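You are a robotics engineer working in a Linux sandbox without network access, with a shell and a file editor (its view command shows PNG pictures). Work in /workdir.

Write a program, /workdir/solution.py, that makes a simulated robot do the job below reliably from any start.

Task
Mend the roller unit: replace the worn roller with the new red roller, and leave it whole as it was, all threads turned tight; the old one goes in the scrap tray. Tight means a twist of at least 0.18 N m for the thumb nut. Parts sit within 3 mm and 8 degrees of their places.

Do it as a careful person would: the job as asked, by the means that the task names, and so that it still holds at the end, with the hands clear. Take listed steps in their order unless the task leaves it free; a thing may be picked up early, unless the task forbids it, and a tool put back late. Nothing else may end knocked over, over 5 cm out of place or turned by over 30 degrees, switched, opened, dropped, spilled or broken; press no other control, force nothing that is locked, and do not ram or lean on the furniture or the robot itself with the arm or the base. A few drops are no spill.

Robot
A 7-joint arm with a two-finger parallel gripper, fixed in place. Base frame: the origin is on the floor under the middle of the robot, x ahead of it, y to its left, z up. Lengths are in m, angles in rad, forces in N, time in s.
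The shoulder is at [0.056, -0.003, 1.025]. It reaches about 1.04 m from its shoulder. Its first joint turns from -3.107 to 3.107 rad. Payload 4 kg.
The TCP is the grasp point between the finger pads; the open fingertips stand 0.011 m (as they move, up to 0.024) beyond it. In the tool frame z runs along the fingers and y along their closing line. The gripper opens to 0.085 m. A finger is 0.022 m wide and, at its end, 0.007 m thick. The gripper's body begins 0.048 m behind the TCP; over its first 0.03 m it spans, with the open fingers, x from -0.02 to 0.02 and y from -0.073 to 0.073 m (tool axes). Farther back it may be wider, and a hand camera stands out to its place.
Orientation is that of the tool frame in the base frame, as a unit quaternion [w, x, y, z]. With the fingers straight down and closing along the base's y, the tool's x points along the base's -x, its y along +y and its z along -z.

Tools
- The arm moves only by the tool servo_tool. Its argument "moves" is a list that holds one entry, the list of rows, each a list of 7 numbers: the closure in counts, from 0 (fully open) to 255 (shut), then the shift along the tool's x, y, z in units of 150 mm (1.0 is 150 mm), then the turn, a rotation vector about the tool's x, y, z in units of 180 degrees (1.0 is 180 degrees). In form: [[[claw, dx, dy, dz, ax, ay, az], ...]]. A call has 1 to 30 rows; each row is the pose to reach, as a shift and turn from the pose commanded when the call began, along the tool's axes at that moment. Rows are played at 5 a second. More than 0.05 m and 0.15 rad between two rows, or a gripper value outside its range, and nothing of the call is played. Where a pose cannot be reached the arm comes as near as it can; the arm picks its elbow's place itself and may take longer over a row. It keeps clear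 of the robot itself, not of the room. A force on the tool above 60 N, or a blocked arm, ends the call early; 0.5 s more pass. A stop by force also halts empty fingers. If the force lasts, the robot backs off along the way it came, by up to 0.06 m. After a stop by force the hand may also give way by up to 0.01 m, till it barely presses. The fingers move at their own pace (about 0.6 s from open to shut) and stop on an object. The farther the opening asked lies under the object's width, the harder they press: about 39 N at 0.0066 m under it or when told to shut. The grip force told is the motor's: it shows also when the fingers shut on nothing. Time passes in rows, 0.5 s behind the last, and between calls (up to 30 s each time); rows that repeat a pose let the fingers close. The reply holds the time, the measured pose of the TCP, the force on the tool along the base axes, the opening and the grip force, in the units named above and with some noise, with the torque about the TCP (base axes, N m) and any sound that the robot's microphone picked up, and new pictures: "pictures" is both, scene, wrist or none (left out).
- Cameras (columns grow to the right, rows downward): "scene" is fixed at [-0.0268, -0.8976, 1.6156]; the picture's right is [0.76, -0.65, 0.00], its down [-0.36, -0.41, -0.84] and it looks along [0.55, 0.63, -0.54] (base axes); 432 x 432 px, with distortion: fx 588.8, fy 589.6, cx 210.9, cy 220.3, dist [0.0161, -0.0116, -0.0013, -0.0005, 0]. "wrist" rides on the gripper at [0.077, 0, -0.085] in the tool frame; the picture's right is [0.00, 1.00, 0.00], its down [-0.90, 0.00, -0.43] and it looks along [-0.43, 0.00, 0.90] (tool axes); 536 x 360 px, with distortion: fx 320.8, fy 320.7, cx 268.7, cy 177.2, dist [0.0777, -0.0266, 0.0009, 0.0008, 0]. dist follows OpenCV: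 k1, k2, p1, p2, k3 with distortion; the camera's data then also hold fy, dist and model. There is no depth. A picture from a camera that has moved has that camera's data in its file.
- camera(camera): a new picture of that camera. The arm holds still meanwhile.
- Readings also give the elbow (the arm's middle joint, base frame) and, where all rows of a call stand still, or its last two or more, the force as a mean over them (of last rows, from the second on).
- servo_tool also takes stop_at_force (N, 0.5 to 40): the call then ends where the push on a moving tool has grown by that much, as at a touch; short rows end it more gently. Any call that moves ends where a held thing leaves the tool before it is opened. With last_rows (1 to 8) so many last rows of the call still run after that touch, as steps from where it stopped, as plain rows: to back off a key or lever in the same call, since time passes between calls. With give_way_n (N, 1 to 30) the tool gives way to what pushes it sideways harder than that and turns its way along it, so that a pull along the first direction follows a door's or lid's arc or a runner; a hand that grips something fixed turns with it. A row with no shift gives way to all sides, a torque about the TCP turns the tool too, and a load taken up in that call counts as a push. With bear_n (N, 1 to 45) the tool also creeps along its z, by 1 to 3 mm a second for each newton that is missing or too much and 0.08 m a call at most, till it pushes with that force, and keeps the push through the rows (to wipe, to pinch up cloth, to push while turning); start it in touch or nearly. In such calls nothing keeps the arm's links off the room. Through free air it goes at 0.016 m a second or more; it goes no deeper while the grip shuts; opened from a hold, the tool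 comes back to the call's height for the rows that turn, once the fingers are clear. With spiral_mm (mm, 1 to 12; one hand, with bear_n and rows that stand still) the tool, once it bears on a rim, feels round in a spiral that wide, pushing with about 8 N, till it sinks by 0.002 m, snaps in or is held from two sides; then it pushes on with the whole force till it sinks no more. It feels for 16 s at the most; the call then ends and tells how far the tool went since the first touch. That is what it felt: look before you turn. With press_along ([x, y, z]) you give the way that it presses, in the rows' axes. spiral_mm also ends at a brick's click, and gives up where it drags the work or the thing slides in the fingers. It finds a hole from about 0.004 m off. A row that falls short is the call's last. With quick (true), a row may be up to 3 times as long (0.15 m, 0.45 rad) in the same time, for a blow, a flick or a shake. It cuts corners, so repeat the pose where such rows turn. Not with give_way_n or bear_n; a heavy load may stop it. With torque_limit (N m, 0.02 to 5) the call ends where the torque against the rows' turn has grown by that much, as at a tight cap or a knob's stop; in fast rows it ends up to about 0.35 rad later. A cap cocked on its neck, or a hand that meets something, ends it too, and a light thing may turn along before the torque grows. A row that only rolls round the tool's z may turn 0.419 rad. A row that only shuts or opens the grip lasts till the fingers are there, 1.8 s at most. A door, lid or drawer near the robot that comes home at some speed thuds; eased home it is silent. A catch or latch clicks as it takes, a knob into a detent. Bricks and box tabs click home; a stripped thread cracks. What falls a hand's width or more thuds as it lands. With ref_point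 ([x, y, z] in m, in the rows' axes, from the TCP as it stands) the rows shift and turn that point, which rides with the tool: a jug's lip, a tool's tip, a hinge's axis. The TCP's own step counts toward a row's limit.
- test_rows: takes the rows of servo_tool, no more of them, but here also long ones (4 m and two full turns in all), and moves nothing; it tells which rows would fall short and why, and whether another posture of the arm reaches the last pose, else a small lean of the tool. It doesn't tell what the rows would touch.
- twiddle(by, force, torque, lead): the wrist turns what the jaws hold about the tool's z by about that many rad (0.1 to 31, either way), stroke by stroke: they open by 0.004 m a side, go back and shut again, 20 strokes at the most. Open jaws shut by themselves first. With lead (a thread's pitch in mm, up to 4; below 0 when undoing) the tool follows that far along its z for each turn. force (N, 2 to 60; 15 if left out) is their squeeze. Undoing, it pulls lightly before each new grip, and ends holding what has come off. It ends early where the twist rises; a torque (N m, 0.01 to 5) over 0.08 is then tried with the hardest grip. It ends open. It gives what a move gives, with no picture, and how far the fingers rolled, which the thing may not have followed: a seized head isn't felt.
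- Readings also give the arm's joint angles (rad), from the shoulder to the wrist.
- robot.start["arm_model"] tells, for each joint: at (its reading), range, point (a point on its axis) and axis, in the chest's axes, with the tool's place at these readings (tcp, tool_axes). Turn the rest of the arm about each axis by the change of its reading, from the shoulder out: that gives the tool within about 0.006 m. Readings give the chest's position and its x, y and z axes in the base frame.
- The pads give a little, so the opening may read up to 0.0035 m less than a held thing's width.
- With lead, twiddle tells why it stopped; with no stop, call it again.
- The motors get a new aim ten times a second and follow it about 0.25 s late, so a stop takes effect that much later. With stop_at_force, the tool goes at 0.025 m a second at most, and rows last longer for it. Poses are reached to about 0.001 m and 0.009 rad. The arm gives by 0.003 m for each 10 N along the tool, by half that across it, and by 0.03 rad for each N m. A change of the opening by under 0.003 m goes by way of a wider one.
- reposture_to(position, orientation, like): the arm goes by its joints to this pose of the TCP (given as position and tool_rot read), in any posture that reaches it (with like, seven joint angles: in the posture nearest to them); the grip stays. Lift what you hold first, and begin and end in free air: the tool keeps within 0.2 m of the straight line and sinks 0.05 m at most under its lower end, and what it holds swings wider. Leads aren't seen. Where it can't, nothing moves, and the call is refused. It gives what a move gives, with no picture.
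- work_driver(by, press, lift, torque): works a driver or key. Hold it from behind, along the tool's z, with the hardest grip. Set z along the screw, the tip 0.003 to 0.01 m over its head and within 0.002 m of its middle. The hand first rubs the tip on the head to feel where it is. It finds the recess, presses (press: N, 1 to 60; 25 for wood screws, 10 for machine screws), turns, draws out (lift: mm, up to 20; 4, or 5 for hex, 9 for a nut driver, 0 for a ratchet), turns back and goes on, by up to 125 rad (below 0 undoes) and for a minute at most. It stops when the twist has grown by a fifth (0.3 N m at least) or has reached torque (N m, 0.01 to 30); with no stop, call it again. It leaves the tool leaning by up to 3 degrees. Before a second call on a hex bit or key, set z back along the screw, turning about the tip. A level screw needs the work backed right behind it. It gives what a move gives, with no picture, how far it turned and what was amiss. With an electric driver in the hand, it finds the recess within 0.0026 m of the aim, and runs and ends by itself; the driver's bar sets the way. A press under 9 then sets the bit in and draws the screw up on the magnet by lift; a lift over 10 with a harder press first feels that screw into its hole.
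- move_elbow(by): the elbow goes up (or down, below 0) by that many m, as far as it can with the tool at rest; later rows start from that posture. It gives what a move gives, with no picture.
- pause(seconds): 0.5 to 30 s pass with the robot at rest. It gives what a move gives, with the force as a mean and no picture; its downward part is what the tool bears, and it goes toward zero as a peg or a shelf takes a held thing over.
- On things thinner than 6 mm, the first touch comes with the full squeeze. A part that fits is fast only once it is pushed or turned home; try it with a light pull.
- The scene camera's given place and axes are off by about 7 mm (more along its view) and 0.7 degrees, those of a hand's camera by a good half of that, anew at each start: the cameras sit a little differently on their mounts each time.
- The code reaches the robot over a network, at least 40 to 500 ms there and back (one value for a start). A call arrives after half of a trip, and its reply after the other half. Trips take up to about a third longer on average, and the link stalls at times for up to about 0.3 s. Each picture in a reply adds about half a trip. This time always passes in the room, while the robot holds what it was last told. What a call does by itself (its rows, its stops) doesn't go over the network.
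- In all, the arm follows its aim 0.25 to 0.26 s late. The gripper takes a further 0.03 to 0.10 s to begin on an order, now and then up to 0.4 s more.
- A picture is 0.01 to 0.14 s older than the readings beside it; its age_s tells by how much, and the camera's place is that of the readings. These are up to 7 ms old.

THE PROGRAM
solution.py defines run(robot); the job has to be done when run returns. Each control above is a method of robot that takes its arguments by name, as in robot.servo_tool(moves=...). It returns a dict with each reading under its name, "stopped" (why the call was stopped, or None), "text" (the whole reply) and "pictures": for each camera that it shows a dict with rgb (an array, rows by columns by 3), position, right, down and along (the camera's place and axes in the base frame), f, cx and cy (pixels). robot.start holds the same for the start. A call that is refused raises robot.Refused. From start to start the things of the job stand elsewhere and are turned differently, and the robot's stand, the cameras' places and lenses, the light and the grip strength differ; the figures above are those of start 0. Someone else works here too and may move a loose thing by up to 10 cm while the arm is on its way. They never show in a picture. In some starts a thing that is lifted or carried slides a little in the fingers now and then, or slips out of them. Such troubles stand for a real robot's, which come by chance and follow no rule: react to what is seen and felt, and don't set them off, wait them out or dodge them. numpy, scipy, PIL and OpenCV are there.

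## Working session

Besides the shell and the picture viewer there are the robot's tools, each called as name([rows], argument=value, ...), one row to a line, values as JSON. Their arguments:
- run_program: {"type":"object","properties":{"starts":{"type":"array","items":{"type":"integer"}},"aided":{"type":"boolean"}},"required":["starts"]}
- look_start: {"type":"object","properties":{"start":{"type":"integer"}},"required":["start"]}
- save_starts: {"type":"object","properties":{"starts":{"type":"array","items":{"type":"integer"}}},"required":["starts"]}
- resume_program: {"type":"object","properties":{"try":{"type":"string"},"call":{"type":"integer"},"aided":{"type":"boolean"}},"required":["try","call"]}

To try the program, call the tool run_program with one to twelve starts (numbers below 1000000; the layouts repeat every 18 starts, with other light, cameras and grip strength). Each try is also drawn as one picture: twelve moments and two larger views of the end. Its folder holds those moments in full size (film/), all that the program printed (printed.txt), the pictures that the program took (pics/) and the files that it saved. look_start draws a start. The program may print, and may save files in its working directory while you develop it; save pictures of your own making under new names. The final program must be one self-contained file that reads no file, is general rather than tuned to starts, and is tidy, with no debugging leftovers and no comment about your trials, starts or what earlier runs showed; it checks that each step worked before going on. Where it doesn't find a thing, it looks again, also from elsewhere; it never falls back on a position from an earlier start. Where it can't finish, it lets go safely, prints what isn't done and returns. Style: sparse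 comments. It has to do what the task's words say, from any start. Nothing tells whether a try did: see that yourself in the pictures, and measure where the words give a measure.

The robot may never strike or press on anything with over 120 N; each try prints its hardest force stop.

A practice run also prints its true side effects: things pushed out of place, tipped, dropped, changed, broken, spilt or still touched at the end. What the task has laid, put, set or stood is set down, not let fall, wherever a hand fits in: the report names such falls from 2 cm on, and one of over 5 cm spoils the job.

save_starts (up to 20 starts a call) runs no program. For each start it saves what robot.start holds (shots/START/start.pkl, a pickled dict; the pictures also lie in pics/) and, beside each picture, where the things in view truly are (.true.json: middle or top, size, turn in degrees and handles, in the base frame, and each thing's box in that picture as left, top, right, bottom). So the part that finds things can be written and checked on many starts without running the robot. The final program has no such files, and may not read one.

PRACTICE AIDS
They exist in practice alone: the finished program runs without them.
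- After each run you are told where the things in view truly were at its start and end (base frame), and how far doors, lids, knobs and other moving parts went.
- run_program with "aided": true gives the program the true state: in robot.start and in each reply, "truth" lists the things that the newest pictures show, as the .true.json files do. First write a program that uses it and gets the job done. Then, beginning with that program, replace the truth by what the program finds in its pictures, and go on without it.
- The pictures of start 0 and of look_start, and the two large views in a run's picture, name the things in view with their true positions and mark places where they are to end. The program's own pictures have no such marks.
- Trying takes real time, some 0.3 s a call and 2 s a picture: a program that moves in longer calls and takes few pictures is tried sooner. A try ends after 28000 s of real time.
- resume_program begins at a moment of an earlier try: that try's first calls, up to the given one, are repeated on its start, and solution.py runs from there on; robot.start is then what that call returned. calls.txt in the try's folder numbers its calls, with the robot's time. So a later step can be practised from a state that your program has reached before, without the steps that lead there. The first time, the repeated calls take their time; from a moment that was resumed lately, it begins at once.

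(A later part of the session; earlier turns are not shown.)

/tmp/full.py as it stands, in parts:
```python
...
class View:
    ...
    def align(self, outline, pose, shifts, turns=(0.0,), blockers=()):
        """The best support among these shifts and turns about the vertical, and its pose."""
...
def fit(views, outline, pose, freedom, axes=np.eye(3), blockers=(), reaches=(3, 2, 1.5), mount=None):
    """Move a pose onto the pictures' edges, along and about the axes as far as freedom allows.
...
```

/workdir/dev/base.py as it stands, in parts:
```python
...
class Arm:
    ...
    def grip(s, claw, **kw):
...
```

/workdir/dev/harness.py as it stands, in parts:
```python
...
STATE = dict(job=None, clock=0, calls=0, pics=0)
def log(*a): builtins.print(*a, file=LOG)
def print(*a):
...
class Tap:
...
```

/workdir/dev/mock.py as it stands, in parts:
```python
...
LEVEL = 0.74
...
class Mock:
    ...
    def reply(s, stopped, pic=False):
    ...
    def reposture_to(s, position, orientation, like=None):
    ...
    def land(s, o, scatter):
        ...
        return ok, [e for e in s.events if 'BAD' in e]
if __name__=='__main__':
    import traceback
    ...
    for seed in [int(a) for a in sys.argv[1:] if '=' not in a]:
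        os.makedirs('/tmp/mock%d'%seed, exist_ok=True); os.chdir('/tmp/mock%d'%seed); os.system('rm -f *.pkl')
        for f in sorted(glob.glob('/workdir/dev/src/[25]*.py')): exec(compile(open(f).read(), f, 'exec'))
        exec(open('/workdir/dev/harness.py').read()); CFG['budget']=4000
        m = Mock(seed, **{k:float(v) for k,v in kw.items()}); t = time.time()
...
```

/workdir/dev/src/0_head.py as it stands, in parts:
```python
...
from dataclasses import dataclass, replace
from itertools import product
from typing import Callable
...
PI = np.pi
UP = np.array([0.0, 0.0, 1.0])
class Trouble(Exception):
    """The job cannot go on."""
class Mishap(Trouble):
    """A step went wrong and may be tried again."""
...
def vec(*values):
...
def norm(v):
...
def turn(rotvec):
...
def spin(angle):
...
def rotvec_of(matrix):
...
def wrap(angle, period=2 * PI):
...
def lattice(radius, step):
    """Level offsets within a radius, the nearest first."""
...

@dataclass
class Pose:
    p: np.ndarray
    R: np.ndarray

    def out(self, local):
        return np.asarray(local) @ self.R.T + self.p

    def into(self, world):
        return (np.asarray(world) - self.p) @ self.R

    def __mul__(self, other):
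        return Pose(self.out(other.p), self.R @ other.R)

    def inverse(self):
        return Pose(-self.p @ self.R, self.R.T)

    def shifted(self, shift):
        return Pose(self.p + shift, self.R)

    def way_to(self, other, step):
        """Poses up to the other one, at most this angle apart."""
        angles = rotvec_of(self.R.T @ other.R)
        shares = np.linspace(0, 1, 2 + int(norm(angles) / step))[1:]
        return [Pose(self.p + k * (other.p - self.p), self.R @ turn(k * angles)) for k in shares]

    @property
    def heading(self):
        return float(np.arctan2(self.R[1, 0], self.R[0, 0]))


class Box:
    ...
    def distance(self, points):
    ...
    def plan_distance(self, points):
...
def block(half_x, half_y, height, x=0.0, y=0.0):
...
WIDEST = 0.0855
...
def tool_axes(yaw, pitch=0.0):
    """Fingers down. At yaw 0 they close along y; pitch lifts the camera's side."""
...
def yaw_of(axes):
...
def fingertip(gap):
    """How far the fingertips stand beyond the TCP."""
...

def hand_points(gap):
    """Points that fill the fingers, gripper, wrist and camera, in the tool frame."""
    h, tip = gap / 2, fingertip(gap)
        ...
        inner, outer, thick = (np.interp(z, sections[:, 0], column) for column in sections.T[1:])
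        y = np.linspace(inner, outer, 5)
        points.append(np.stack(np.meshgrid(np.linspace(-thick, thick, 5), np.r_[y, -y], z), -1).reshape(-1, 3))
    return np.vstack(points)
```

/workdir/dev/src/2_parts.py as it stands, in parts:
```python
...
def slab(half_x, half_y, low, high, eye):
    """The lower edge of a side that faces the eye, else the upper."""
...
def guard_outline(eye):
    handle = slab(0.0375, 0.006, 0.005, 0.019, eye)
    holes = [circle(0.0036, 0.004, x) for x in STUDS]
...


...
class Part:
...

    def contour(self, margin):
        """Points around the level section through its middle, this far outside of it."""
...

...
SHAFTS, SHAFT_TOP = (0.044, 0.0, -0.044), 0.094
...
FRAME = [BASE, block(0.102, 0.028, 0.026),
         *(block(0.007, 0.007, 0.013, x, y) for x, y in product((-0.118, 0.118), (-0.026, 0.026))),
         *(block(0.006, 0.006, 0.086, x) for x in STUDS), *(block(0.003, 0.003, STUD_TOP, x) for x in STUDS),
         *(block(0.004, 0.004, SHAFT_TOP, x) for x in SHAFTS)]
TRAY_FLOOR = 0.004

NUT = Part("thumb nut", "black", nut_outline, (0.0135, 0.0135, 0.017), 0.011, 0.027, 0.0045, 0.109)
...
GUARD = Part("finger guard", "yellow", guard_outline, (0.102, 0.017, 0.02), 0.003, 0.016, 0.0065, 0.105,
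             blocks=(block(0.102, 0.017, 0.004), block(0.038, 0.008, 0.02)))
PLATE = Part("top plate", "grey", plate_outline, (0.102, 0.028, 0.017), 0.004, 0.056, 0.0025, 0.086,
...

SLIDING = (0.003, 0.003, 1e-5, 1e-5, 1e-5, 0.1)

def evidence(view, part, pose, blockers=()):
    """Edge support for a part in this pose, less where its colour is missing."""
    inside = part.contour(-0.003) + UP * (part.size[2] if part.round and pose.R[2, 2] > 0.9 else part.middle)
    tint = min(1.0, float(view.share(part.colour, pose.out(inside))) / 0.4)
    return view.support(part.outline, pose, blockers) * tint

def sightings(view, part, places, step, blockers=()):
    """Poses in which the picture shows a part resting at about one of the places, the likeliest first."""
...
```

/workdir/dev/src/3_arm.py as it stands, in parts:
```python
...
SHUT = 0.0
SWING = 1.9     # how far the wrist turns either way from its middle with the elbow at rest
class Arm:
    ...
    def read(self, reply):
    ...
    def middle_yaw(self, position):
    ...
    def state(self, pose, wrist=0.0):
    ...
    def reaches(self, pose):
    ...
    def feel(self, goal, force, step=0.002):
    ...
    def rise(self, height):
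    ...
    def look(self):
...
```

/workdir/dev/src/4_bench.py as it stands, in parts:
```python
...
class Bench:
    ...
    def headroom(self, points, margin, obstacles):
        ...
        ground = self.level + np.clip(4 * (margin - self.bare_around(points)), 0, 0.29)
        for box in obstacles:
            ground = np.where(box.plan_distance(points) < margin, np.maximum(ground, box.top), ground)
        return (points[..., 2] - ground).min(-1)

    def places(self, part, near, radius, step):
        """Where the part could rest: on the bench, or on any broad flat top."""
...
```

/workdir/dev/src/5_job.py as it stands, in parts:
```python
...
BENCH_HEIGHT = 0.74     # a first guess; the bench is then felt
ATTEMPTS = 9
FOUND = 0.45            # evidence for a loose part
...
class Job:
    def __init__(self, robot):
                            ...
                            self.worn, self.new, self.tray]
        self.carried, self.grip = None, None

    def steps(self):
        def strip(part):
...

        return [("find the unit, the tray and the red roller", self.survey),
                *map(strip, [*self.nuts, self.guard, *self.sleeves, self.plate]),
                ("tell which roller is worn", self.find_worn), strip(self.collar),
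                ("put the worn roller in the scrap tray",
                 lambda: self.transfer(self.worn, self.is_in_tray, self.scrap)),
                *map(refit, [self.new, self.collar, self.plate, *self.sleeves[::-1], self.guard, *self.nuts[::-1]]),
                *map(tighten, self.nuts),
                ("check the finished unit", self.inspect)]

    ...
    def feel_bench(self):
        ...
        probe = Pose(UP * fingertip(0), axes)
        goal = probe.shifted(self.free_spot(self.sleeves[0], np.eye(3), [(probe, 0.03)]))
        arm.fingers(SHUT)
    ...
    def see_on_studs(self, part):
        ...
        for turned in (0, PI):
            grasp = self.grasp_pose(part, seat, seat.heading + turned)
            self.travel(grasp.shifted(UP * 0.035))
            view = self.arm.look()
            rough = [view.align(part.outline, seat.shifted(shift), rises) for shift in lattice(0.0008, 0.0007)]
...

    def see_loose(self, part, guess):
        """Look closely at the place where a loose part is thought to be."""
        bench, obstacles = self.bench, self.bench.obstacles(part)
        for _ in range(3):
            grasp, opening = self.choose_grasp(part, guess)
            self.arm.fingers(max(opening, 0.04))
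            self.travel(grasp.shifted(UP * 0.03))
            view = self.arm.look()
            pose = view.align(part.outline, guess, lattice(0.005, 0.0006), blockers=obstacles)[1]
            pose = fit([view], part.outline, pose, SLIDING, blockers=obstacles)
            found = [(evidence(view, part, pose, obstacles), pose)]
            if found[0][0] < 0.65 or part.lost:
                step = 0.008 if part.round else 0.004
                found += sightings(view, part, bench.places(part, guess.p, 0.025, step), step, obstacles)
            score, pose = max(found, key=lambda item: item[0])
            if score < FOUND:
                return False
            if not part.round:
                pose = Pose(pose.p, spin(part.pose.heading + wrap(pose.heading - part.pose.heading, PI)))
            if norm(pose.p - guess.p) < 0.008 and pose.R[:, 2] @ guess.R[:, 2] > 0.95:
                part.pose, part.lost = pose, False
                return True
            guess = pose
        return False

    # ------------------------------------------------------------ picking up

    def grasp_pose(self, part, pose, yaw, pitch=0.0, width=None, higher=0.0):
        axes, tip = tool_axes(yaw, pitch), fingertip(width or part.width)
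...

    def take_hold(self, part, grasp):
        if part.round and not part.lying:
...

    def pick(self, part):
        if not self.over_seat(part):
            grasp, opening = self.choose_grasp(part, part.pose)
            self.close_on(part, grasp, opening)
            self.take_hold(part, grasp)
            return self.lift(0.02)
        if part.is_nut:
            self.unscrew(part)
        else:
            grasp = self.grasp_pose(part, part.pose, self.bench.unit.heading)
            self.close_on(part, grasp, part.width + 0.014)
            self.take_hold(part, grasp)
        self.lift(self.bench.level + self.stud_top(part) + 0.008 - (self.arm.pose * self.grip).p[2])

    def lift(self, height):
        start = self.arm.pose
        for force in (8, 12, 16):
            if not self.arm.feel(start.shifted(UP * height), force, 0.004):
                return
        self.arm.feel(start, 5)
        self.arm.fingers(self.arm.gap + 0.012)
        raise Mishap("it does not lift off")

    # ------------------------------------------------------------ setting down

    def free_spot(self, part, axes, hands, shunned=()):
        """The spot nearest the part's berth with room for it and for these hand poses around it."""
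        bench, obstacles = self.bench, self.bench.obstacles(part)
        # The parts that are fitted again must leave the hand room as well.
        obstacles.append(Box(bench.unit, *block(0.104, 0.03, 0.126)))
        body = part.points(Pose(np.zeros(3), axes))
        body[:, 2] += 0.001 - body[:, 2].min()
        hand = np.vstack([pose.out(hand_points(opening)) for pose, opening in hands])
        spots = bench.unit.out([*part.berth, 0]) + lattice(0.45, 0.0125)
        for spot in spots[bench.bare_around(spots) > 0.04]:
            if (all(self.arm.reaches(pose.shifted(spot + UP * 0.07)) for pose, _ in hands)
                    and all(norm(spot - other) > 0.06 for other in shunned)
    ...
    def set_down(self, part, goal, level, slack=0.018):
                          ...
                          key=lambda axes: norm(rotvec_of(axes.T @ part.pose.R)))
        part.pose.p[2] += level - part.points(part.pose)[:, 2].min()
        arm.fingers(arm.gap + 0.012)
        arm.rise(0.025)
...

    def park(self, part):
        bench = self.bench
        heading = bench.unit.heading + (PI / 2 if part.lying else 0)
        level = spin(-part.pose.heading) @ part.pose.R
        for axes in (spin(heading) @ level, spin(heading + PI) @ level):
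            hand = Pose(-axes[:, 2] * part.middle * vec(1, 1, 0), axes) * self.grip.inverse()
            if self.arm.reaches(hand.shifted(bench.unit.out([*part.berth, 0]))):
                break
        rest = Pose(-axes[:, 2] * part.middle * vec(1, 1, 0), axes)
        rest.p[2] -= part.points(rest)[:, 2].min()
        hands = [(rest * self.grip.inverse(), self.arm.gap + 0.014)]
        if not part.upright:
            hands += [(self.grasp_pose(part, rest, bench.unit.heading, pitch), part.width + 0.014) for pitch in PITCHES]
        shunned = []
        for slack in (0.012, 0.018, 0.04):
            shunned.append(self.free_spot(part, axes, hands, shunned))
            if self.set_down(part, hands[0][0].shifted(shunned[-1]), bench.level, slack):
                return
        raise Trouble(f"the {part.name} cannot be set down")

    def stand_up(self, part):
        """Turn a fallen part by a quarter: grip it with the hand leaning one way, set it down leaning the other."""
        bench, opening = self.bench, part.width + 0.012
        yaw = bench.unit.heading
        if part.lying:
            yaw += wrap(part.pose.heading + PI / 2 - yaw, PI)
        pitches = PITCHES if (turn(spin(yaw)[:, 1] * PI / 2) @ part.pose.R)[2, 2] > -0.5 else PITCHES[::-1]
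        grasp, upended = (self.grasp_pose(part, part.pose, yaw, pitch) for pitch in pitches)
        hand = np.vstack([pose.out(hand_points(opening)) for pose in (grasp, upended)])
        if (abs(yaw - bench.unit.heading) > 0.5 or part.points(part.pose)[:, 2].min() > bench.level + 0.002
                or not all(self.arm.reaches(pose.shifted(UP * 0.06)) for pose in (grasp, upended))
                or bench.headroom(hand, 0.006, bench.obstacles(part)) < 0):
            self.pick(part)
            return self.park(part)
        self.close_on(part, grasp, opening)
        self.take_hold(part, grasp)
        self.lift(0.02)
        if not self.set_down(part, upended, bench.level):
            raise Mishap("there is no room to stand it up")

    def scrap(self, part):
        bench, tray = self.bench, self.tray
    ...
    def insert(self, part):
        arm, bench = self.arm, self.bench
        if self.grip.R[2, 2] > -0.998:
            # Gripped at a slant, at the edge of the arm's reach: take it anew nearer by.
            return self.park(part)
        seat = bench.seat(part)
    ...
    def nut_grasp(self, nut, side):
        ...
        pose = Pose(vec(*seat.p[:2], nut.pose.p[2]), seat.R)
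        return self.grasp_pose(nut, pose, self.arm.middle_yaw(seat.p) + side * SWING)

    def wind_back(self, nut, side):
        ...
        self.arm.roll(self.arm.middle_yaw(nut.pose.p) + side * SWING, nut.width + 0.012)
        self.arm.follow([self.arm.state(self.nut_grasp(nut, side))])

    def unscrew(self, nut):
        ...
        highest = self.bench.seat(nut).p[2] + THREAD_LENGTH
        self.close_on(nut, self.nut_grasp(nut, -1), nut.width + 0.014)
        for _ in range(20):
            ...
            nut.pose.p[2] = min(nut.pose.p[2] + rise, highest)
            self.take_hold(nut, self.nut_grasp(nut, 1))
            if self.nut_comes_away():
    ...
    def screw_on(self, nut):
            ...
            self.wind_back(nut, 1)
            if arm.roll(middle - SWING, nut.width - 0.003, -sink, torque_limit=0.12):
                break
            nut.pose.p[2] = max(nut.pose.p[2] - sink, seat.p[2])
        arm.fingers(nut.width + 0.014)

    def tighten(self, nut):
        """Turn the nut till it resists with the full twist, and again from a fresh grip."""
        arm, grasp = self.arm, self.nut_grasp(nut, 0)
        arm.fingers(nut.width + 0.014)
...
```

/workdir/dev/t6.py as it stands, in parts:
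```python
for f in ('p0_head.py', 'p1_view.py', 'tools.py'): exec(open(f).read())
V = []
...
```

```bash
cd /workdir; cat > dev/ed.py <<'E'
def sub(p, *pairs):
    s=open('/workdir/dev/src/'+p).read()
    for a,b in zip(pairs[::2],pairs[1::2]):
        assert s.count(a)==1,(p,a,s.count(a))
        s=s.replace(a,b)
    open('/workdir/dev/src/'+p,'w').write(s)
def swap(p, first, last, new):
    """replace from the line starting with first up to (not including) the line starting with last"""
    s=open('/workdir/dev/src/'+p).read()
    assert s.count(first)==1,(first,s.count(first)); i=s.index(first); j=s.index(last,i+1)
    open('/workdir/dev/src/'+p,'w').write(s[:i]+new+s[j:])
E
python3 - <<'E'
exec(open('/workdir/dev/ed.py').read())
sub('0_head.py','''        y = np.linspace(inner, outer, 5)
        points.append(np.stack(np.meshgrid(np.linspace(-thick, thick, 5), np.r_[y, -y], z), -1).reshape(-1, 3))
''','''        x, y = np.linspace(-thick, thick, 3 + int(thick / 0.005)), np.linspace(inner, outer, 3 + int(thick / 0.007))
        points.append(np.stack(np.meshgrid(x, np.r_[y, -y], z), -1).reshape(-1, 3))
''')
sub('2_parts.py','''    """Edge support for a part in this pose, less where its colour is missing."""
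''','''    """Edge support for a part in this pose, less where its colour is missing."""
    if any(box.distance(pose.out(UP * part.middle)) < 0.3 * min(part.size) for box in blockers if part.round):
        return 0.0
''')
sub('4_bench.py','''        for box in obstacles:
            ground = np.where(box.plan_distance(points) < margin, np.maximum(ground, box.top), ground)
''','''        for box in obstacles:
            near = (points[..., 2] < box.top + 0.05) & (norm((points - box.pose.p)[..., :2]) < norm(box.half) + margin)
            near[near] = box.plan_distance(points[near]) < margin
            ground[near] = np.maximum(ground[near], box.top)
''')
swap('5_job.py','    def see_loose(','    # ------------------------------------------------------------ picking','''    def see_loose(self, part, guess):
        """Look closely at the place where a loose part is thought to be."""
        bench, obstacles = self.bench, self.bench.obstacles(part)
        for _ in range(3):
            grasp = self.choose_grasp(part, guess)
            if grasp is None:
                return False
            self.arm.fingers(max(grasp.opening, 0.04))
            self.travel(grasp.pose.shifted(UP * 0.03))
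            view = self.arm.look()
            pose = view.align(part.outline, guess, lattice(0.005, 0.0006), blockers=obstacles)[1]
            pose = fit([view], part.outline, pose, SLIDING, blockers=obstacles)
            found = [(evidence(view, part, pose, obstacles), pose)]
            if found[0][0] < 0.65 or part.lost:
                step = 0.008 if part.round else 0.004
                found += sightings(view, part, bench.places(part, guess.p, 0.025, step), step, obstacles)
            score, pose = max(found, key=lambda item: item[0])
            if score < FOUND:
                return False
            if not part.round:
                pose = Pose(pose.p, spin(part.pose.heading + wrap(pose.heading - part.pose.heading, PI)))
            if norm(pose.p - guess.p) < 0.008 and pose.R[:, 2] @ guess.R[:, 2] > 0.95:
                part.pose, part.lost = pose, False
                return True
            guess = pose
        return False

''')
swap('5_job.py','    def grasp_pose(','    def take_hold(','''    def ways_to_grip(self, part, pose):
        """Each as drawback, yaw and width."""
        heading = self.bench.unit.heading
        if abs(pose.R[2, 2]) < 0.5:
            across, along = part.width, part.size[2]
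            return [(0.2 * (k % 2 == 0) + 2 * abs(askew), pose.heading + k * PI / 2 + askew,
                     (across if k % 2 else along) + (along if k % 2 else across) * abs(np.sin(askew)))
                    for k, askew in product(range(4), (0, -0.3, 0.3))]
        if part.round:
            return [(0.05 * abs(a), heading + a, part.width) for a in np.arange(-12, 12) * PI / 12]
        ways = [(0.05 * abs(wrap(pose.heading + a - heading)), pose.heading + a, part.width) for a in (0, PI)]
        return ways + [(1.0, pose.heading + a, 2 * HANDLE) for a in (-PI / 2, PI / 2) if part is self.guard]

    def choose_grasp(self, part, pose):
        """The plainest grasp that keeps clear of the neighbours, else the one that comes nearest to it."""
        obstacles = self.bench.obstacles(part)
        # Drawback, margin round the hand, spare opening, and how much higher than usual.
        squeezes = ((0, 0.008, 0.014, 0), (0.3, 0.003, 0.011, 0), (0.8, 0.001, 0.006, 0), (1.6, 0.001, 0.006, 0.003))
        options = product(self.ways_to_grip(part, pose), squeezes, np.arange(-5, 8) * 0.12)
        best = None
        for (_, yaw, width), (_, margin, spare, higher), pitch in sorted(
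                options, key=lambda option: option[0][0] + option[1][0] + 2 * abs(option[2])):
            grasp = Grasp.of(part, pose, yaw, pitch, width, spare, higher)
            if self.arm.reaches(grasp.pose.shifted(UP * 0.06)) and not any(map(grasp.is_like, self.failed_grasps)):
                grasp.room = self.bench.headroom(grasp.points(), margin, obstacles)
                if grasp.room > 0:
                    return grasp
                if best is None or grasp.room > best.room:
                    best = grasp
        return best

    def close_on(self, grasp):
        arm = self.arm
        arm.fingers(grasp.opening)
        if norm((arm.pose.p - grasp.pose.p)[:2]) > 0.004 or norm(rotvec_of(arm.pose.R.T @ grasp.pose.R)) > 0.05:
            self.travel(grasp.pose)
        self.failed_grasps.append(grasp)
        if arm.feel(grasp.pose.shifted(UP * 0.001), 6, 0.004):
            arm.rise(0.03)
            raise Mishap("the fingers met something on the way down")
        arm.settle(grasp.pose)
        arm.fingers(SHUT)
        if arm.gap < 0.5 * grasp.width:
            arm.fingers(grasp.opening)
            raise Mishap("the fingers did not close on it")
        self.failed_grasps.clear()

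''')
swap('5_job.py','    def pick(','    def lift(','''    def pick(self, part):
        if not self.over_seat(part):
            grasp = self.choose_grasp(part, part.pose)
            if grasp is None:
                raise Trouble(f"the {part.name} is out of reach")
            if part is self.plate and grasp.room < 0:
                self.draw_clear(part)
                raise Mishap("it lay too close to the unit to be gripped")
            self.close_on(grasp)
            self.take_hold(part, grasp.pose)
            return self.lift(0.02)
        if part.is_nut:
            self.unscrew(part)
        else:
            grasp = Grasp.of(part, part.pose, self.bench.unit.heading)
            self.close_on(grasp)
            self.take_hold(part, grasp.pose)
        self.lift(self.bench.level + self.stud_top(part) + 0.008 - (self.arm.pose * self.grip).p[2])

    def draw_clear(self, plate):
        """Slide the plate away from the unit by its outer lip."""
        arm, away = self.arm, plate.pose.R[:, 1]
        away = away * np.sign(away @ (plate.pose.p - self.bench.unit.p))
        tips = plate.pose.p + 0.012 * away + UP * fingertip(0)
        hook = Pose(tips, tool_axes(np.arctan2(-away[1], -away[0])))
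        arm.fingers(SHUT)
        self.travel(hook)
        self.lower(hook, 0.02)
        arm.feel(arm.pose.shifted(UP * 0.002 + away * 0.045), 15, 0.004)
        arm.rise(0.03)
        plate.pose = plate.pose.shifted(away * max(0.0, away @ (arm.pose.p - tips) - 0.003))

''')
sub('5_job.py',
'''        self.carried, self.grip = None, None
''','''        self.carried, self.grip = None, None
        self.failed_grasps = []
''',
'''            grasp = self.grasp_pose(part, seat, seat.heading + turned)
            self.travel(grasp.shifted(UP * 0.035))
''','''            self.travel(Grasp.of(part, seat, seat.heading + turned).pose.shifted(UP * 0.035))
''',
'''[(probe, 0.03)]''','''[Grasp(probe, 0.0, 0.03)]''',
'''with room for it and for these hand poses around it''','''with room for it and for these grasps of it''',
'''        hand = np.vstack([pose.out(hand_points(opening)) for pose, opening in hands])
''','''        hand = np.vstack([grasp.points() for grasp in grasps])
''',
'''    def free_spot(self, part, axes, hands, shunned=()):''','''    def free_spot(self, part, axes, grasps, shunned=()):''',
'''self.arm.reaches(pose.shifted(spot + UP * 0.07)) for pose, _ in hands''','''self.arm.reaches(grasp.pose.shifted(spot + UP * 0.07)) for grasp in grasps''',
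'''        if self.grip.R[2, 2] > -0.998:
            # Gripped at a slant, at the edge of the arm's reach: take it anew nearer by.
''','''        if self.grip.R[2, 2] > -0.998 or arm.gap > part.width + 0.004:
            # A grip that would not do at the unit is changed by way of the bench.
''',
'''        return self.grasp_pose(nut, pose, self.arm.middle_yaw(seat.p) + side * SWING)
''','''        return Grasp.of(nut, pose, self.arm.middle_yaw(seat.p) + side * SWING)
''',
'''self.arm.state(self.nut_grasp(nut, side))''','''self.arm.state(self.nut_grasp(nut, side).pose)''',
'''self.close_on(nut, self.nut_grasp(nut, -1), nut.width + 0.014)''','''self.close_on(self.nut_grasp(nut, -1))''',
'''self.take_hold(nut, self.nut_grasp(nut, 1))''','''self.take_hold(nut, self.nut_grasp(nut, 1).pose)''',
'''self.arm, self.nut_grasp(nut, 0)''','''self.arm, self.nut_grasp(nut, 0).pose''',
'''            if arm.roll(middle - SWING, nut.width - 0.003, -sink, torque_limit=0.12):
                break
            nut.pose.p[2] = max(nut.pose.p[2] - sink, seat.p[2])
''','''            if not arm.roll(middle - SWING, nut.width - 0.003, -sink, torque_limit=0.12):
                nut.pose.p[2] = max(nut.pose.p[2] - sink, seat.p[2])
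            elif nut.pose.p[2] < seat.p[2] + 0.002:
                break
''',
'''ATTEMPTS = 9''','''ATTEMPTS = 12''',
'''                ("check the finished unit", self.inspect)]''','''                ("check the finished unit", self.inspect), ("check the scrap tray", discard)]''',
'''                ("put the worn roller in the scrap tray",
                 lambda: self.transfer(self.worn, self.is_in_tray, self.scrap)),
''','''                ("put the worn roller in the scrap tray", discard),
''',
'''        return [("find the unit,''','''        def discard():
            self.transfer(self.worn, self.is_in_tray, self.scrap)

        return [("find the unit,''')
swap('5_job.py','    def park(','    def scrap(','''    def park(self, part):
        """Set the held part down in its berth, lined up with the unit."""
        bench = self.bench
        heading = bench.unit.heading + (PI / 2 if part.lying else 0)
        level = spin(-part.pose.heading) @ part.pose.R
        berth = bench.unit.out([*part.berth, 0])
        for axes in (spin(heading) @ level, spin(heading + PI) @ level):
            rest = Pose(-axes[:, 2] * part.middle, axes)
            rest.p[2] -= part.underside(rest)
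            hand = rest * self.grip.inverse()
            if abs(wrap(yaw_of(hand.R) - self.arm.middle_yaw(berth))) < 2.3:
                break
        grasps = [Grasp(hand, self.arm.gap, self.arm.gap + 0.014)]
        grasps += [Grasp.of(part, rest, bench.unit.heading, pitch) for pitch in ((0.0,) if part.upright else PITCHES)]
        shunned = []
        for slack in (0.012, 0.018, 0.04):
            shunned.append(self.free_spot(part, axes, grasps, shunned))
            if self.set_down(part, hand.shifted(shunned[-1]), bench.level, slack):
                return
        raise Trouble(f"the {part.name} cannot be set down")

    def stand_up(self, part):
        """Turn a fallen part by a quarter: grip it with the hand leaning one way, set it down leaning the other."""
        bench = self.bench
        yaw = bench.unit.heading
        if part.lying:
            yaw += wrap(part.pose.heading + PI / 2 - yaw, PI)
        pitches = PITCHES if (turn(spin(yaw)[:, 1] * PI / 2) @ part.pose.R)[2, 2] > -0.5 else PITCHES[::-1]
        first, second = grasps = [Grasp.of(part, part.pose, yaw, pitch) for pitch in pitches]
        if (abs(yaw - bench.unit.heading) > 0.5 or part.underside(part.pose) > bench.level + 0.002
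                or any(map(first.is_like, self.failed_grasps))
                or not all(self.arm.reaches(grasp.pose.shifted(UP * 0.06)) for grasp in grasps)
                or min(bench.headroom(grasp.points(), 0.006, bench.obstacles(part)) for grasp in grasps) < 0):
            self.pick(part)
            return self.park(part)
        self.close_on(first)
        self.take_hold(part, first.pose)
        self.lift(0.02)
        if not self.set_down(part, second.pose, bench.level):
            raise Mishap("there is no room to stand it up")

''')
sub('5_job.py','''        part.pose.p[2] += level - part.points(part.pose)[:, 2].min()
''','''        part.pose.p[2] += level - part.underside(part.pose)
''')
sub('2_parts.py','''    def contour(self''','''    def underside(self, pose):
        return self.points(pose)[:, 2].min()

    def contour(self''',
'''slab(0.0375, 0.006''','''slab(HANDLE, 0.006''',
'''TRAY_FLOOR = 0.004
''','''HANDLE = 0.0375         # half the length of the guard's handle
TRAY_FLOOR = 0.004
''',
'''block(0.038, 0.008, 0.02)''','''block(HANDLE, 0.008, 0.02)''',
'''SLIDING = (0.003''','''
@dataclass
class Grasp:
    pose: Pose
    width: float
    opening: float
    room: float = 0.0

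    @classmethod
    def of(cls, part, pose, yaw, pitch=0.0, width=None, spare=0.014, higher=0.0):
        width = width or part.width
        axes, tip, slant = tool_axes(yaw, pitch), fingertip(width), abs(np.sin(pitch))
        if pose.R[2, 2] > 0.9:
            ahead, depth = 0.0, 0.006
            pinch = pose.p + UP * (part.tips + higher + 0.011 * slant + depth * np.cos(pitch))
        else:
            height = part.size[0] if abs(pose.R[2, 2]) < 0.5 else part.size[2] / 2
            ahead = -0.002 * np.sign(pitch)
            depth = min(0.014, (height - 0.0015 - higher - (0.011 - abs(ahead)) * slant) / np.cos(pitch))
            pinch = vec(*pose.out(UP * part.middle)[:2], part.underside(pose) + height)
        return cls(Pose(pinch - axes @ vec(ahead, 0, tip - depth), axes), width, min(width + spare, WIDEST))

    def points(self):
        return self.pose.out(hand_points(self.opening))

    def is_like(self, other):
        return norm(self.pose.p - other.pose.p) < 0.01 and norm(rotvec_of(self.pose.R.T @ other.pose.R)) < 0.2


SLIDING = (0.003''')
sub('0_head.py','def hand_points(gap):','@cache\ndef hand_points(gap):','from itertools','from functools import cache\nfrom itertools')
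E
cat > dev/mock2.py <<'E'
"""Focused recovery trials in the stand-in: one dropped part, then one transfer."""
src=open('/workdir/dev/mock.py').read().split("if __name__")[0]; exec(src)
import traceback
def trial(seed):
    m=Mock(seed); r=m.rng; job=Job(m); b=job.bench; STATE.update(clock=0,calls=0,pics=0)
    m.reposture_to((.52,0,1.0),(0,-.70710678,.70710678,0)); job.arm.read(m.reply(None)); job.arm.eye=m.eye
    b.level=LEVEL; job.place_unit(m.unit)
    x,y=b.cells[...,0],b.cells[...,1]; q=m.unit.into(b.cells); b.inland=-np.minimum.reduce([x-(m.unit.p[0]-.37),y+.7,.55-y,np.maximum(q[...,1]+.16,abs(q[...,0])-.17)]).astype(np.float32)
    del b.fixed[len(FRAME)+SHAFTS.index(m.w)]; job.worn.station=job.new.station=job.collar.station=m.w
    P=[*job.nuts,job.guard,*job.sleeves,job.plate,job.collar,job.worn,job.tray,job.new]
    k=r.choice([0,1,2,3,4,5,6,7,9]) if 'k' not in KW else int(r.choice(KW['k'].split(',')))
    for i,(p,o) in enumerate(zip(P,m.objs)):
        if i<min(k,7): o.pose=m.unit*Pose(vec(*p.berth,0),np.eye(3)); o.station=o.thread=None
        p.pose=Pose(o.pose.p.copy(),o.pose.R)
    if k==9: m.objs[7].pose=job.worn.pose=m.objs[8].pose.shifted(UP*.004); m.objs[7].station=None
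    p,o=P[k],m.objs[k]; o.station=o.thread=None
    end=m.objs[8].pose.p if k==7 else o.pose.p if k==9 else m.unit.out([*p.berth,0]); t=r.uniform(.1,1)**1.5
    at=(1-t)*b.seat(p).p+t*end; at[2]=LEVEL+.13
    o.pose=Pose(at,m.unit.R); p.pose=Pose(at.copy(),m.unit.R); p.lost=True; m.land(o,True)
    job.arm.robot=Tap(m); t0=time.time()
    try:
        job.transfer(p,*((job.is_in_tray,job.scrap) if k==7 else (job.is_seated,job.insert) if k==9 else (job.is_aside,job.park)))
        ok=norm(p.pose.p-o.pose.p)<.003 and (k==7 or o.pose.R[2,2]>.9 or o.kind!='nut' and o.pose.R[2,2]<-.9)
    except Trouble as e: ok=str(e)
    except Exception: ok=traceback.format_exc()[-400:]
    L=[l[3:].strip() for l in open('log.txt') if l.startswith('##')]
    builtins.print(seed,'OK ' if ok==True else 'FAIL %s'%ok,'%.0fs pics %d real %.0f'%(m.clock,m.pics,time.time()-t0),'|'.join(x.split(': ')[-1].replace('[mock] ','')[:60] for x in L[:5]),flush=True)
KW=dict(a.split('=') for a in sys.argv[3:])
for seed in range(int(sys.argv[1]),int(sys.argv[2])):
    os.makedirs('/tmp/mock%d'%seed,exist_ok=True); os.chdir('/tmp/mock%d'%seed); os.system('rm -f *.pkl')
    for f in sorted(glob.glob('/workdir/dev/src/[25]*.py')): exec(compile(open(f).read(),f,'exec'))
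    exec(open('/workdir/dev/harness.py').read()); print=lambda *a: log('##',*a)
    trial(seed)
E
cat > dev/mk2.sh <<'E'
#!/bin/bash
cd /workdir; export OMP_NUM_THREADS=1; a=$1; n=$2; shift; shift
(timeout 560 python3 dev/mock2.py $a $((a+n)) "$@" > /tmp/m1.txt 2>&1) & (timeout 560 python3 dev/mock2.py $((a+n)) $((a+2*n)) "$@" > /tmp/m2.txt 2>&1); wait; cat /tmp/m1.txt /tmp/m2.txt | cut -c1-230
E
chmod +x dev/mk2.sh; dev/mk2.sh 100 20
```

```text
100 OK  54s pics 5 real 16 landed worn at [0.069 0.058 0.   ] R22 1.0
101 OK  72s pics 7 real 32 landed worn at [0.038 0.062 0.016] R22 0.0|hit 0|BAD let fall worn 0.026|landed worn at [ 0.302 -0.016  0.004] R22 1.0
102 OK  84s pics 8 real 32 landed red at [-0.077  0.075  0.016] R22 0.0|BAD let fall red 0.030|landed red at [0.023 0.273 0.   ] R22 1.0
103 OK  67s pics 6 real 13 landed guard at [0.021 0.089 0.   ] R22 1.0
104 OK  51s pics 4 real 12 landed collar at [-0.116  0.047  0.   ] R22 1.0
105 OK  71s pics 7 real 18 landed worn at [ 0.038 -0.055  0.   ] R22 1.0
106 OK  21s pics 3 real 5 landed guard at [-0.001  0.135  0.   ] R22 1.0
120 OK  23s pics 3 real 19 landed sleeve at [-0.132  0.067  0.   ] R22 1.0
121 OK  23s pics 3 real 18 landed sleeve at [-0.099  0.095  0.   ] R22 1.0
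122 OK  130s pics 13 real 30 landed collar at [-0.063  0.076  0.009] R22 0.0
123 OK  49s pics 5 real 14 landed red at [-0.044  0.058  0.   ] R22 1.0
124 OK  167s pics 19 real 173 landed nut at [-0.089  0.082  0.013] R22 0.0|the fingers met something on the way down|the fingers met something on the way down|the fingers met something on the way down
125 OK  54s pics 5 real 18 landed worn at [ 0.073 -0.056  0.   ] R22 1.0
126 OK  52s pics 5 real 22 landed worn at [ 0.206 -0.021  0.   ] R22 1.0
127 OK  48s pics 5 real 16 landed red at [-0.001  0.059  0.   ] R22 1.0
128 OK  49s pics 5 real 15 landed red at [-0.037  0.057  0.   ] R22 1.0
129 OK  47s pics 5 real 12 landed red at [-0.119  0.092  0.   ] R22 1.0
```

```bash
cd /tmp; for s in 107 130; do echo == $s; grep "^##\| ev " mock$s/log.txt | head -12 | cut -c1-150; done; echo == 124; grep "^##\| ev \|feel<close" mock124/log.txt | head -30 | cut -c1-170; echo == 102; grep -v PIC mock102/log.txt | grep -B14 "let fall" | cut -c1-170
```

```text
== 107
## [mock] landed sleeve at [0.137 0.085 0.008] R22 0.0
     ev sightings left spacer sleeve 0.65 [0.4751 0.0576 0.748 ] h 2.956 up -0.00
     ev sightings left spacer sleeve 0.30 [0.4713 0.0672 0.748 ] h 1.445 up 0.00
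     ev see_loose left spacer sleeve 0.74 [0.4753 0.0593 0.748 ] h 2.946 up 0.00
     ev sightings left spacer sleeve 0.74 [0.4753 0.0593 0.748 ] h 2.946 up 0.00
     ev sightings left spacer sleeve 0.80 [0.4782 0.0735 0.748 ] h -0.190 up -0.00
     ev sightings left spacer sleeve 0.50 [0.4764 0.0645 0.74  ] h -0.000 up 1.00
     ev sightings left spacer sleeve 0.33 [0.4783 0.0737 0.74  ] h -0.001 up 1.00
     ev see_loose left spacer sleeve 0.67 [0.4779 0.0715 0.748 ] h -0.203 up -0.00
     ev sightings left spacer sleeve 0.74 [0.475  0.0574 0.748 ] h 2.938 up -0.00
     ev sightings left spacer sleeve 0.67 [0.4779 0.0716 0.748 ] h -0.199 up 0.00
     ev sightings left spacer sleeve 0.49 [0.4769 0.066  0.74  ] h -0.000 up 1.00
== 130
## [mock] landed nut at [0.109 0.076 0.013] R22 0.0
     ev sightings left thumb nut 0.69 [ 0.6862 -0.113   0.7605] h -1.612 up -0.00
     ev sightings left thumb nut 0.64 [ 0.6868 -0.0612  0.7605] h -1.610 up -0.00
     ev sightings left thumb nut 0.63 [ 0.6866 -0.0738  0.7605] h -1.603 up -0.00
     ev sightings left thumb nut 0.65 [ 0.6869 -0.0561  0.7605] h -1.575 up -0.00
     ev sightings left thumb nut 0.29 [0.6982 0.1454 0.7575] h -1.765 up -0.00
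     ev see_loose left thumb nut 0.62 [ 0.6866 -0.117   0.7605] h -1.600 up -0.00
     ev sightings left thumb nut 0.68 [ 0.6865 -0.1338  0.7605] h -1.608 up -0.00
     ev sightings left thumb nut 0.61 [ 0.6865 -0.1195  0.7605] h -1.553 up -0.00
     ev sightings left thumb nut 0.60 [ 0.6866 -0.1044  0.7605] h -1.559 up -0.00
     ev sightings left thumb nut 0.63 [ 0.6868 -0.1022  0.7605] h -1.610 up -0.00
     ev sightings left thumb nut 0.35 [ 0.6781 -0.1355  0.7795] h 1.748 up -0.00
== 124
## [mock] landed nut at [-0.089  0.082  0.013] R22 0.0
     ev sightings right thumb nut 0.73 [0.6847 0.0442 0.7605] h -1.566 up -0.00
     ev sightings right thumb nut 0.69 [ 0.6294 -0.1235  0.7535] h 1.395 up -0.00
     ev sightings right thumb nut 0.69 [0.6846 0.0192 0.7605] h -1.589 up -0.00
     ev sightings right thumb nut 0.66 [ 0.6855 -0.0139  0.7605] h -1.553 up -0.00
     ev sightings right thumb nut 0.65 [ 0.686  -0.0437  0.7605] h -1.576 up -0.00
     ev sightings right thumb nut 0.66 [ 0.6859 -0.0262  0.7605] h -1.560 up -0.00
     ev sightings right thumb nut 0.64 [ 0.687  -0.0774  0.7605] h -1.563 up -0.00
     ev sightings right thumb nut 0.66 [0.6852 0.0015 0.7605] h -1.553 up -0.00
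     ev see_loose right thumb nut 0.59 [0.6849 0.046  0.7605] h -1.586 up -0.00
     ev sightings right thumb nut 0.59 [0.6849 0.0465 0.7605] h -1.585 up -0.00
     ev sightings right thumb nut 0.59 [0.6847 0.0494 0.7605] h -1.586 up -0.00
     ev sightings right thumb nut 0.57 [0.685  0.038  0.7605] h -1.514 up -0.00
     ev sightings right thumb nut 0.32 [0.6931 0.064  0.7795] h -1.452 up -0.00
     ev sightings right thumb nut 0.32 [0.6625 0.0536 0.7605] h 1.613 up 0.00
     ev sightings right thumb nut 0.51 [0.6845 0.0624 0.7605] h -1.542 up -0.00
     ev sightings right thumb nut 0.57 [0.6854 0.0441 0.7535] h -1.502 up -0.00
8 28.0 feel<close_on<pick<stand_up<transfer 24 {'stop_at_force': 6} [0.6601, 0.0448, 0.8429] yaw 3.140 tilt 0.840 j7 -0.08 F [0, 0, 0] M [0, 0, 0] gap 0.033 0 STOP hit pl
## right thumb nut: the fingers met something on the way down
     ev see_loose right thumb nut 0.00 [0.6888 0.0427 0.7605] h -1.546 up -0.00
     ev sightings right thumb nut 0.31 [ 0.6862 -0.0342  0.7535] h -1.525 up 0.00
     ev sightings right thumb nut 0.32 [0.685  0.0198 0.7535] h -1.580 up 0.00
     ev sightings right thumb nut 0.48 [ 0.6855 -0.0147  0.7535] h -1.541 up 0.00
     ev sightings right thumb nut 0.34 [0.6851 0.0102 0.7535] h -1.577 up 0.00
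     ev sightings right thumb nut 0.49 [0.6852 0.0009 0.7535] h -1.559 up 0.00
     ev sightings right thumb nut 0.50 [ 0.6853 -0.0075  0.7535] h -1.539 up 0.00
     ev sightings right thumb nut 0.25 [ 0.6859 -0.0262  0.7535] h -1.535 up 0.00
     ev see_loose right thumb nut 0.64 [ 0.6867 -0.0067  0.7535] h -1.532 up -0.00
     ev sightings right thumb nut 0.59 [ 0.686  -0.0182  0.7605] h -1.530 up -0.00
     ev sightings right thumb nut 0.57 [ 0.6856 -0.0011  0.7605] h -1.590 up -0.00
== 102
10 30.8 feel<lift<pick<stand_up<transfer 6 {'stop_at_force': 8} [0.5915, -0.1155, 0.7836] yaw 2.946 tilt 0.120 j7 0.01 F [0, 0, 0] M [0, 0, 0] gap 0.049009223606110895 0 
11 34.4 travel<set_down<park<stand_up<transfer 14  [0.3811, -0.0638, 0.8216] yaw -3.129 tilt 0.120 j7 0.20 F [0, 0, 0] M [0, 0, 0] gap 0.049009223606110895 0  None
12 37.6 feel<lower<set_down<park<stand_up 12 {'stop_at_force': 4} [0.3811, -0.0638, 0.7736] yaw -3.129 tilt 0.120 j7 0.20 F [0, 0, 0] M [0, 0, 0] gap 0.049009223606110895
13 39.8 feel<lower<set_down<park<stand_up 12 {'stop_at_force': 3} [0.3811, -0.0638, 0.7646] yaw -3.129 tilt 0.120 j7 0.20 F [0, 0, 0] M [0, 0, 0] gap 0.049009223606110895
14 41.0 fingers<set_down<park<stand_up<transfer 2  [0.3811, -0.0638, 0.7646] yaw -3.129 tilt 0.120 j7 0.20 F [0, 0, 0] M [0, 0, 0] gap 0.0610092236061109 0  None
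15 43.0 feel<rise<set_down<park<stand_up 6 {'stop_at_force': 20} [0.3811, -0.0638, 0.7896] yaw -3.129 tilt 0.120 j7 0.20 F [0, 0, 0] M [0, 0, 0] gap 0.0610092236061109 0 
16 44.2 fingers<see_loose<locate<transfer<trial 2  [0.3811, -0.0638, 0.7896] yaw -3.129 tilt 0.120 j7 0.20 F [0, 0, 0] M [0, 0, 0] gap 0.0490000000000001 0  None
17 48.6 travel<see_loose<locate<transfer<trial 18  [0.38, -0.0638, 0.8191] yaw 1.584 tilt 0.000 j7 -1.37 F [0, 0, 0] M [0, 0, 0] gap 0.0490000000000001 0  None
18 49.6 look<see_loose<locate<transfer<trial 1 {'pictures': 'wrist'} [0.38, -0.0638, 0.8191] yaw 1.584 tilt 0.000 j7 -1.37 F [0, 0, 0] M [0, 0, 0] gap 0.0490000000000001 
     ev see_loose red roller -0.01 [ 0.3839 -0.0376  0.756 ] h 0.013 up 0.00
     ev sightings red roller 0.38 [ 0.3489 -0.0417  0.756 ] h 1.585 up 0.00
     ev sightings red roller 0.36 [ 0.3617 -0.0415  0.756 ] h 1.586 up -0.00
     ev sightings red roller 0.35 [ 0.3685 -0.0301  0.756 ] h 1.197 up 0.00
     ev sightings red roller 0.26 [ 0.3458 -0.0315  0.756 ] h 1.587 up -0.00
## [mock] BAD let fall red 0.030
```

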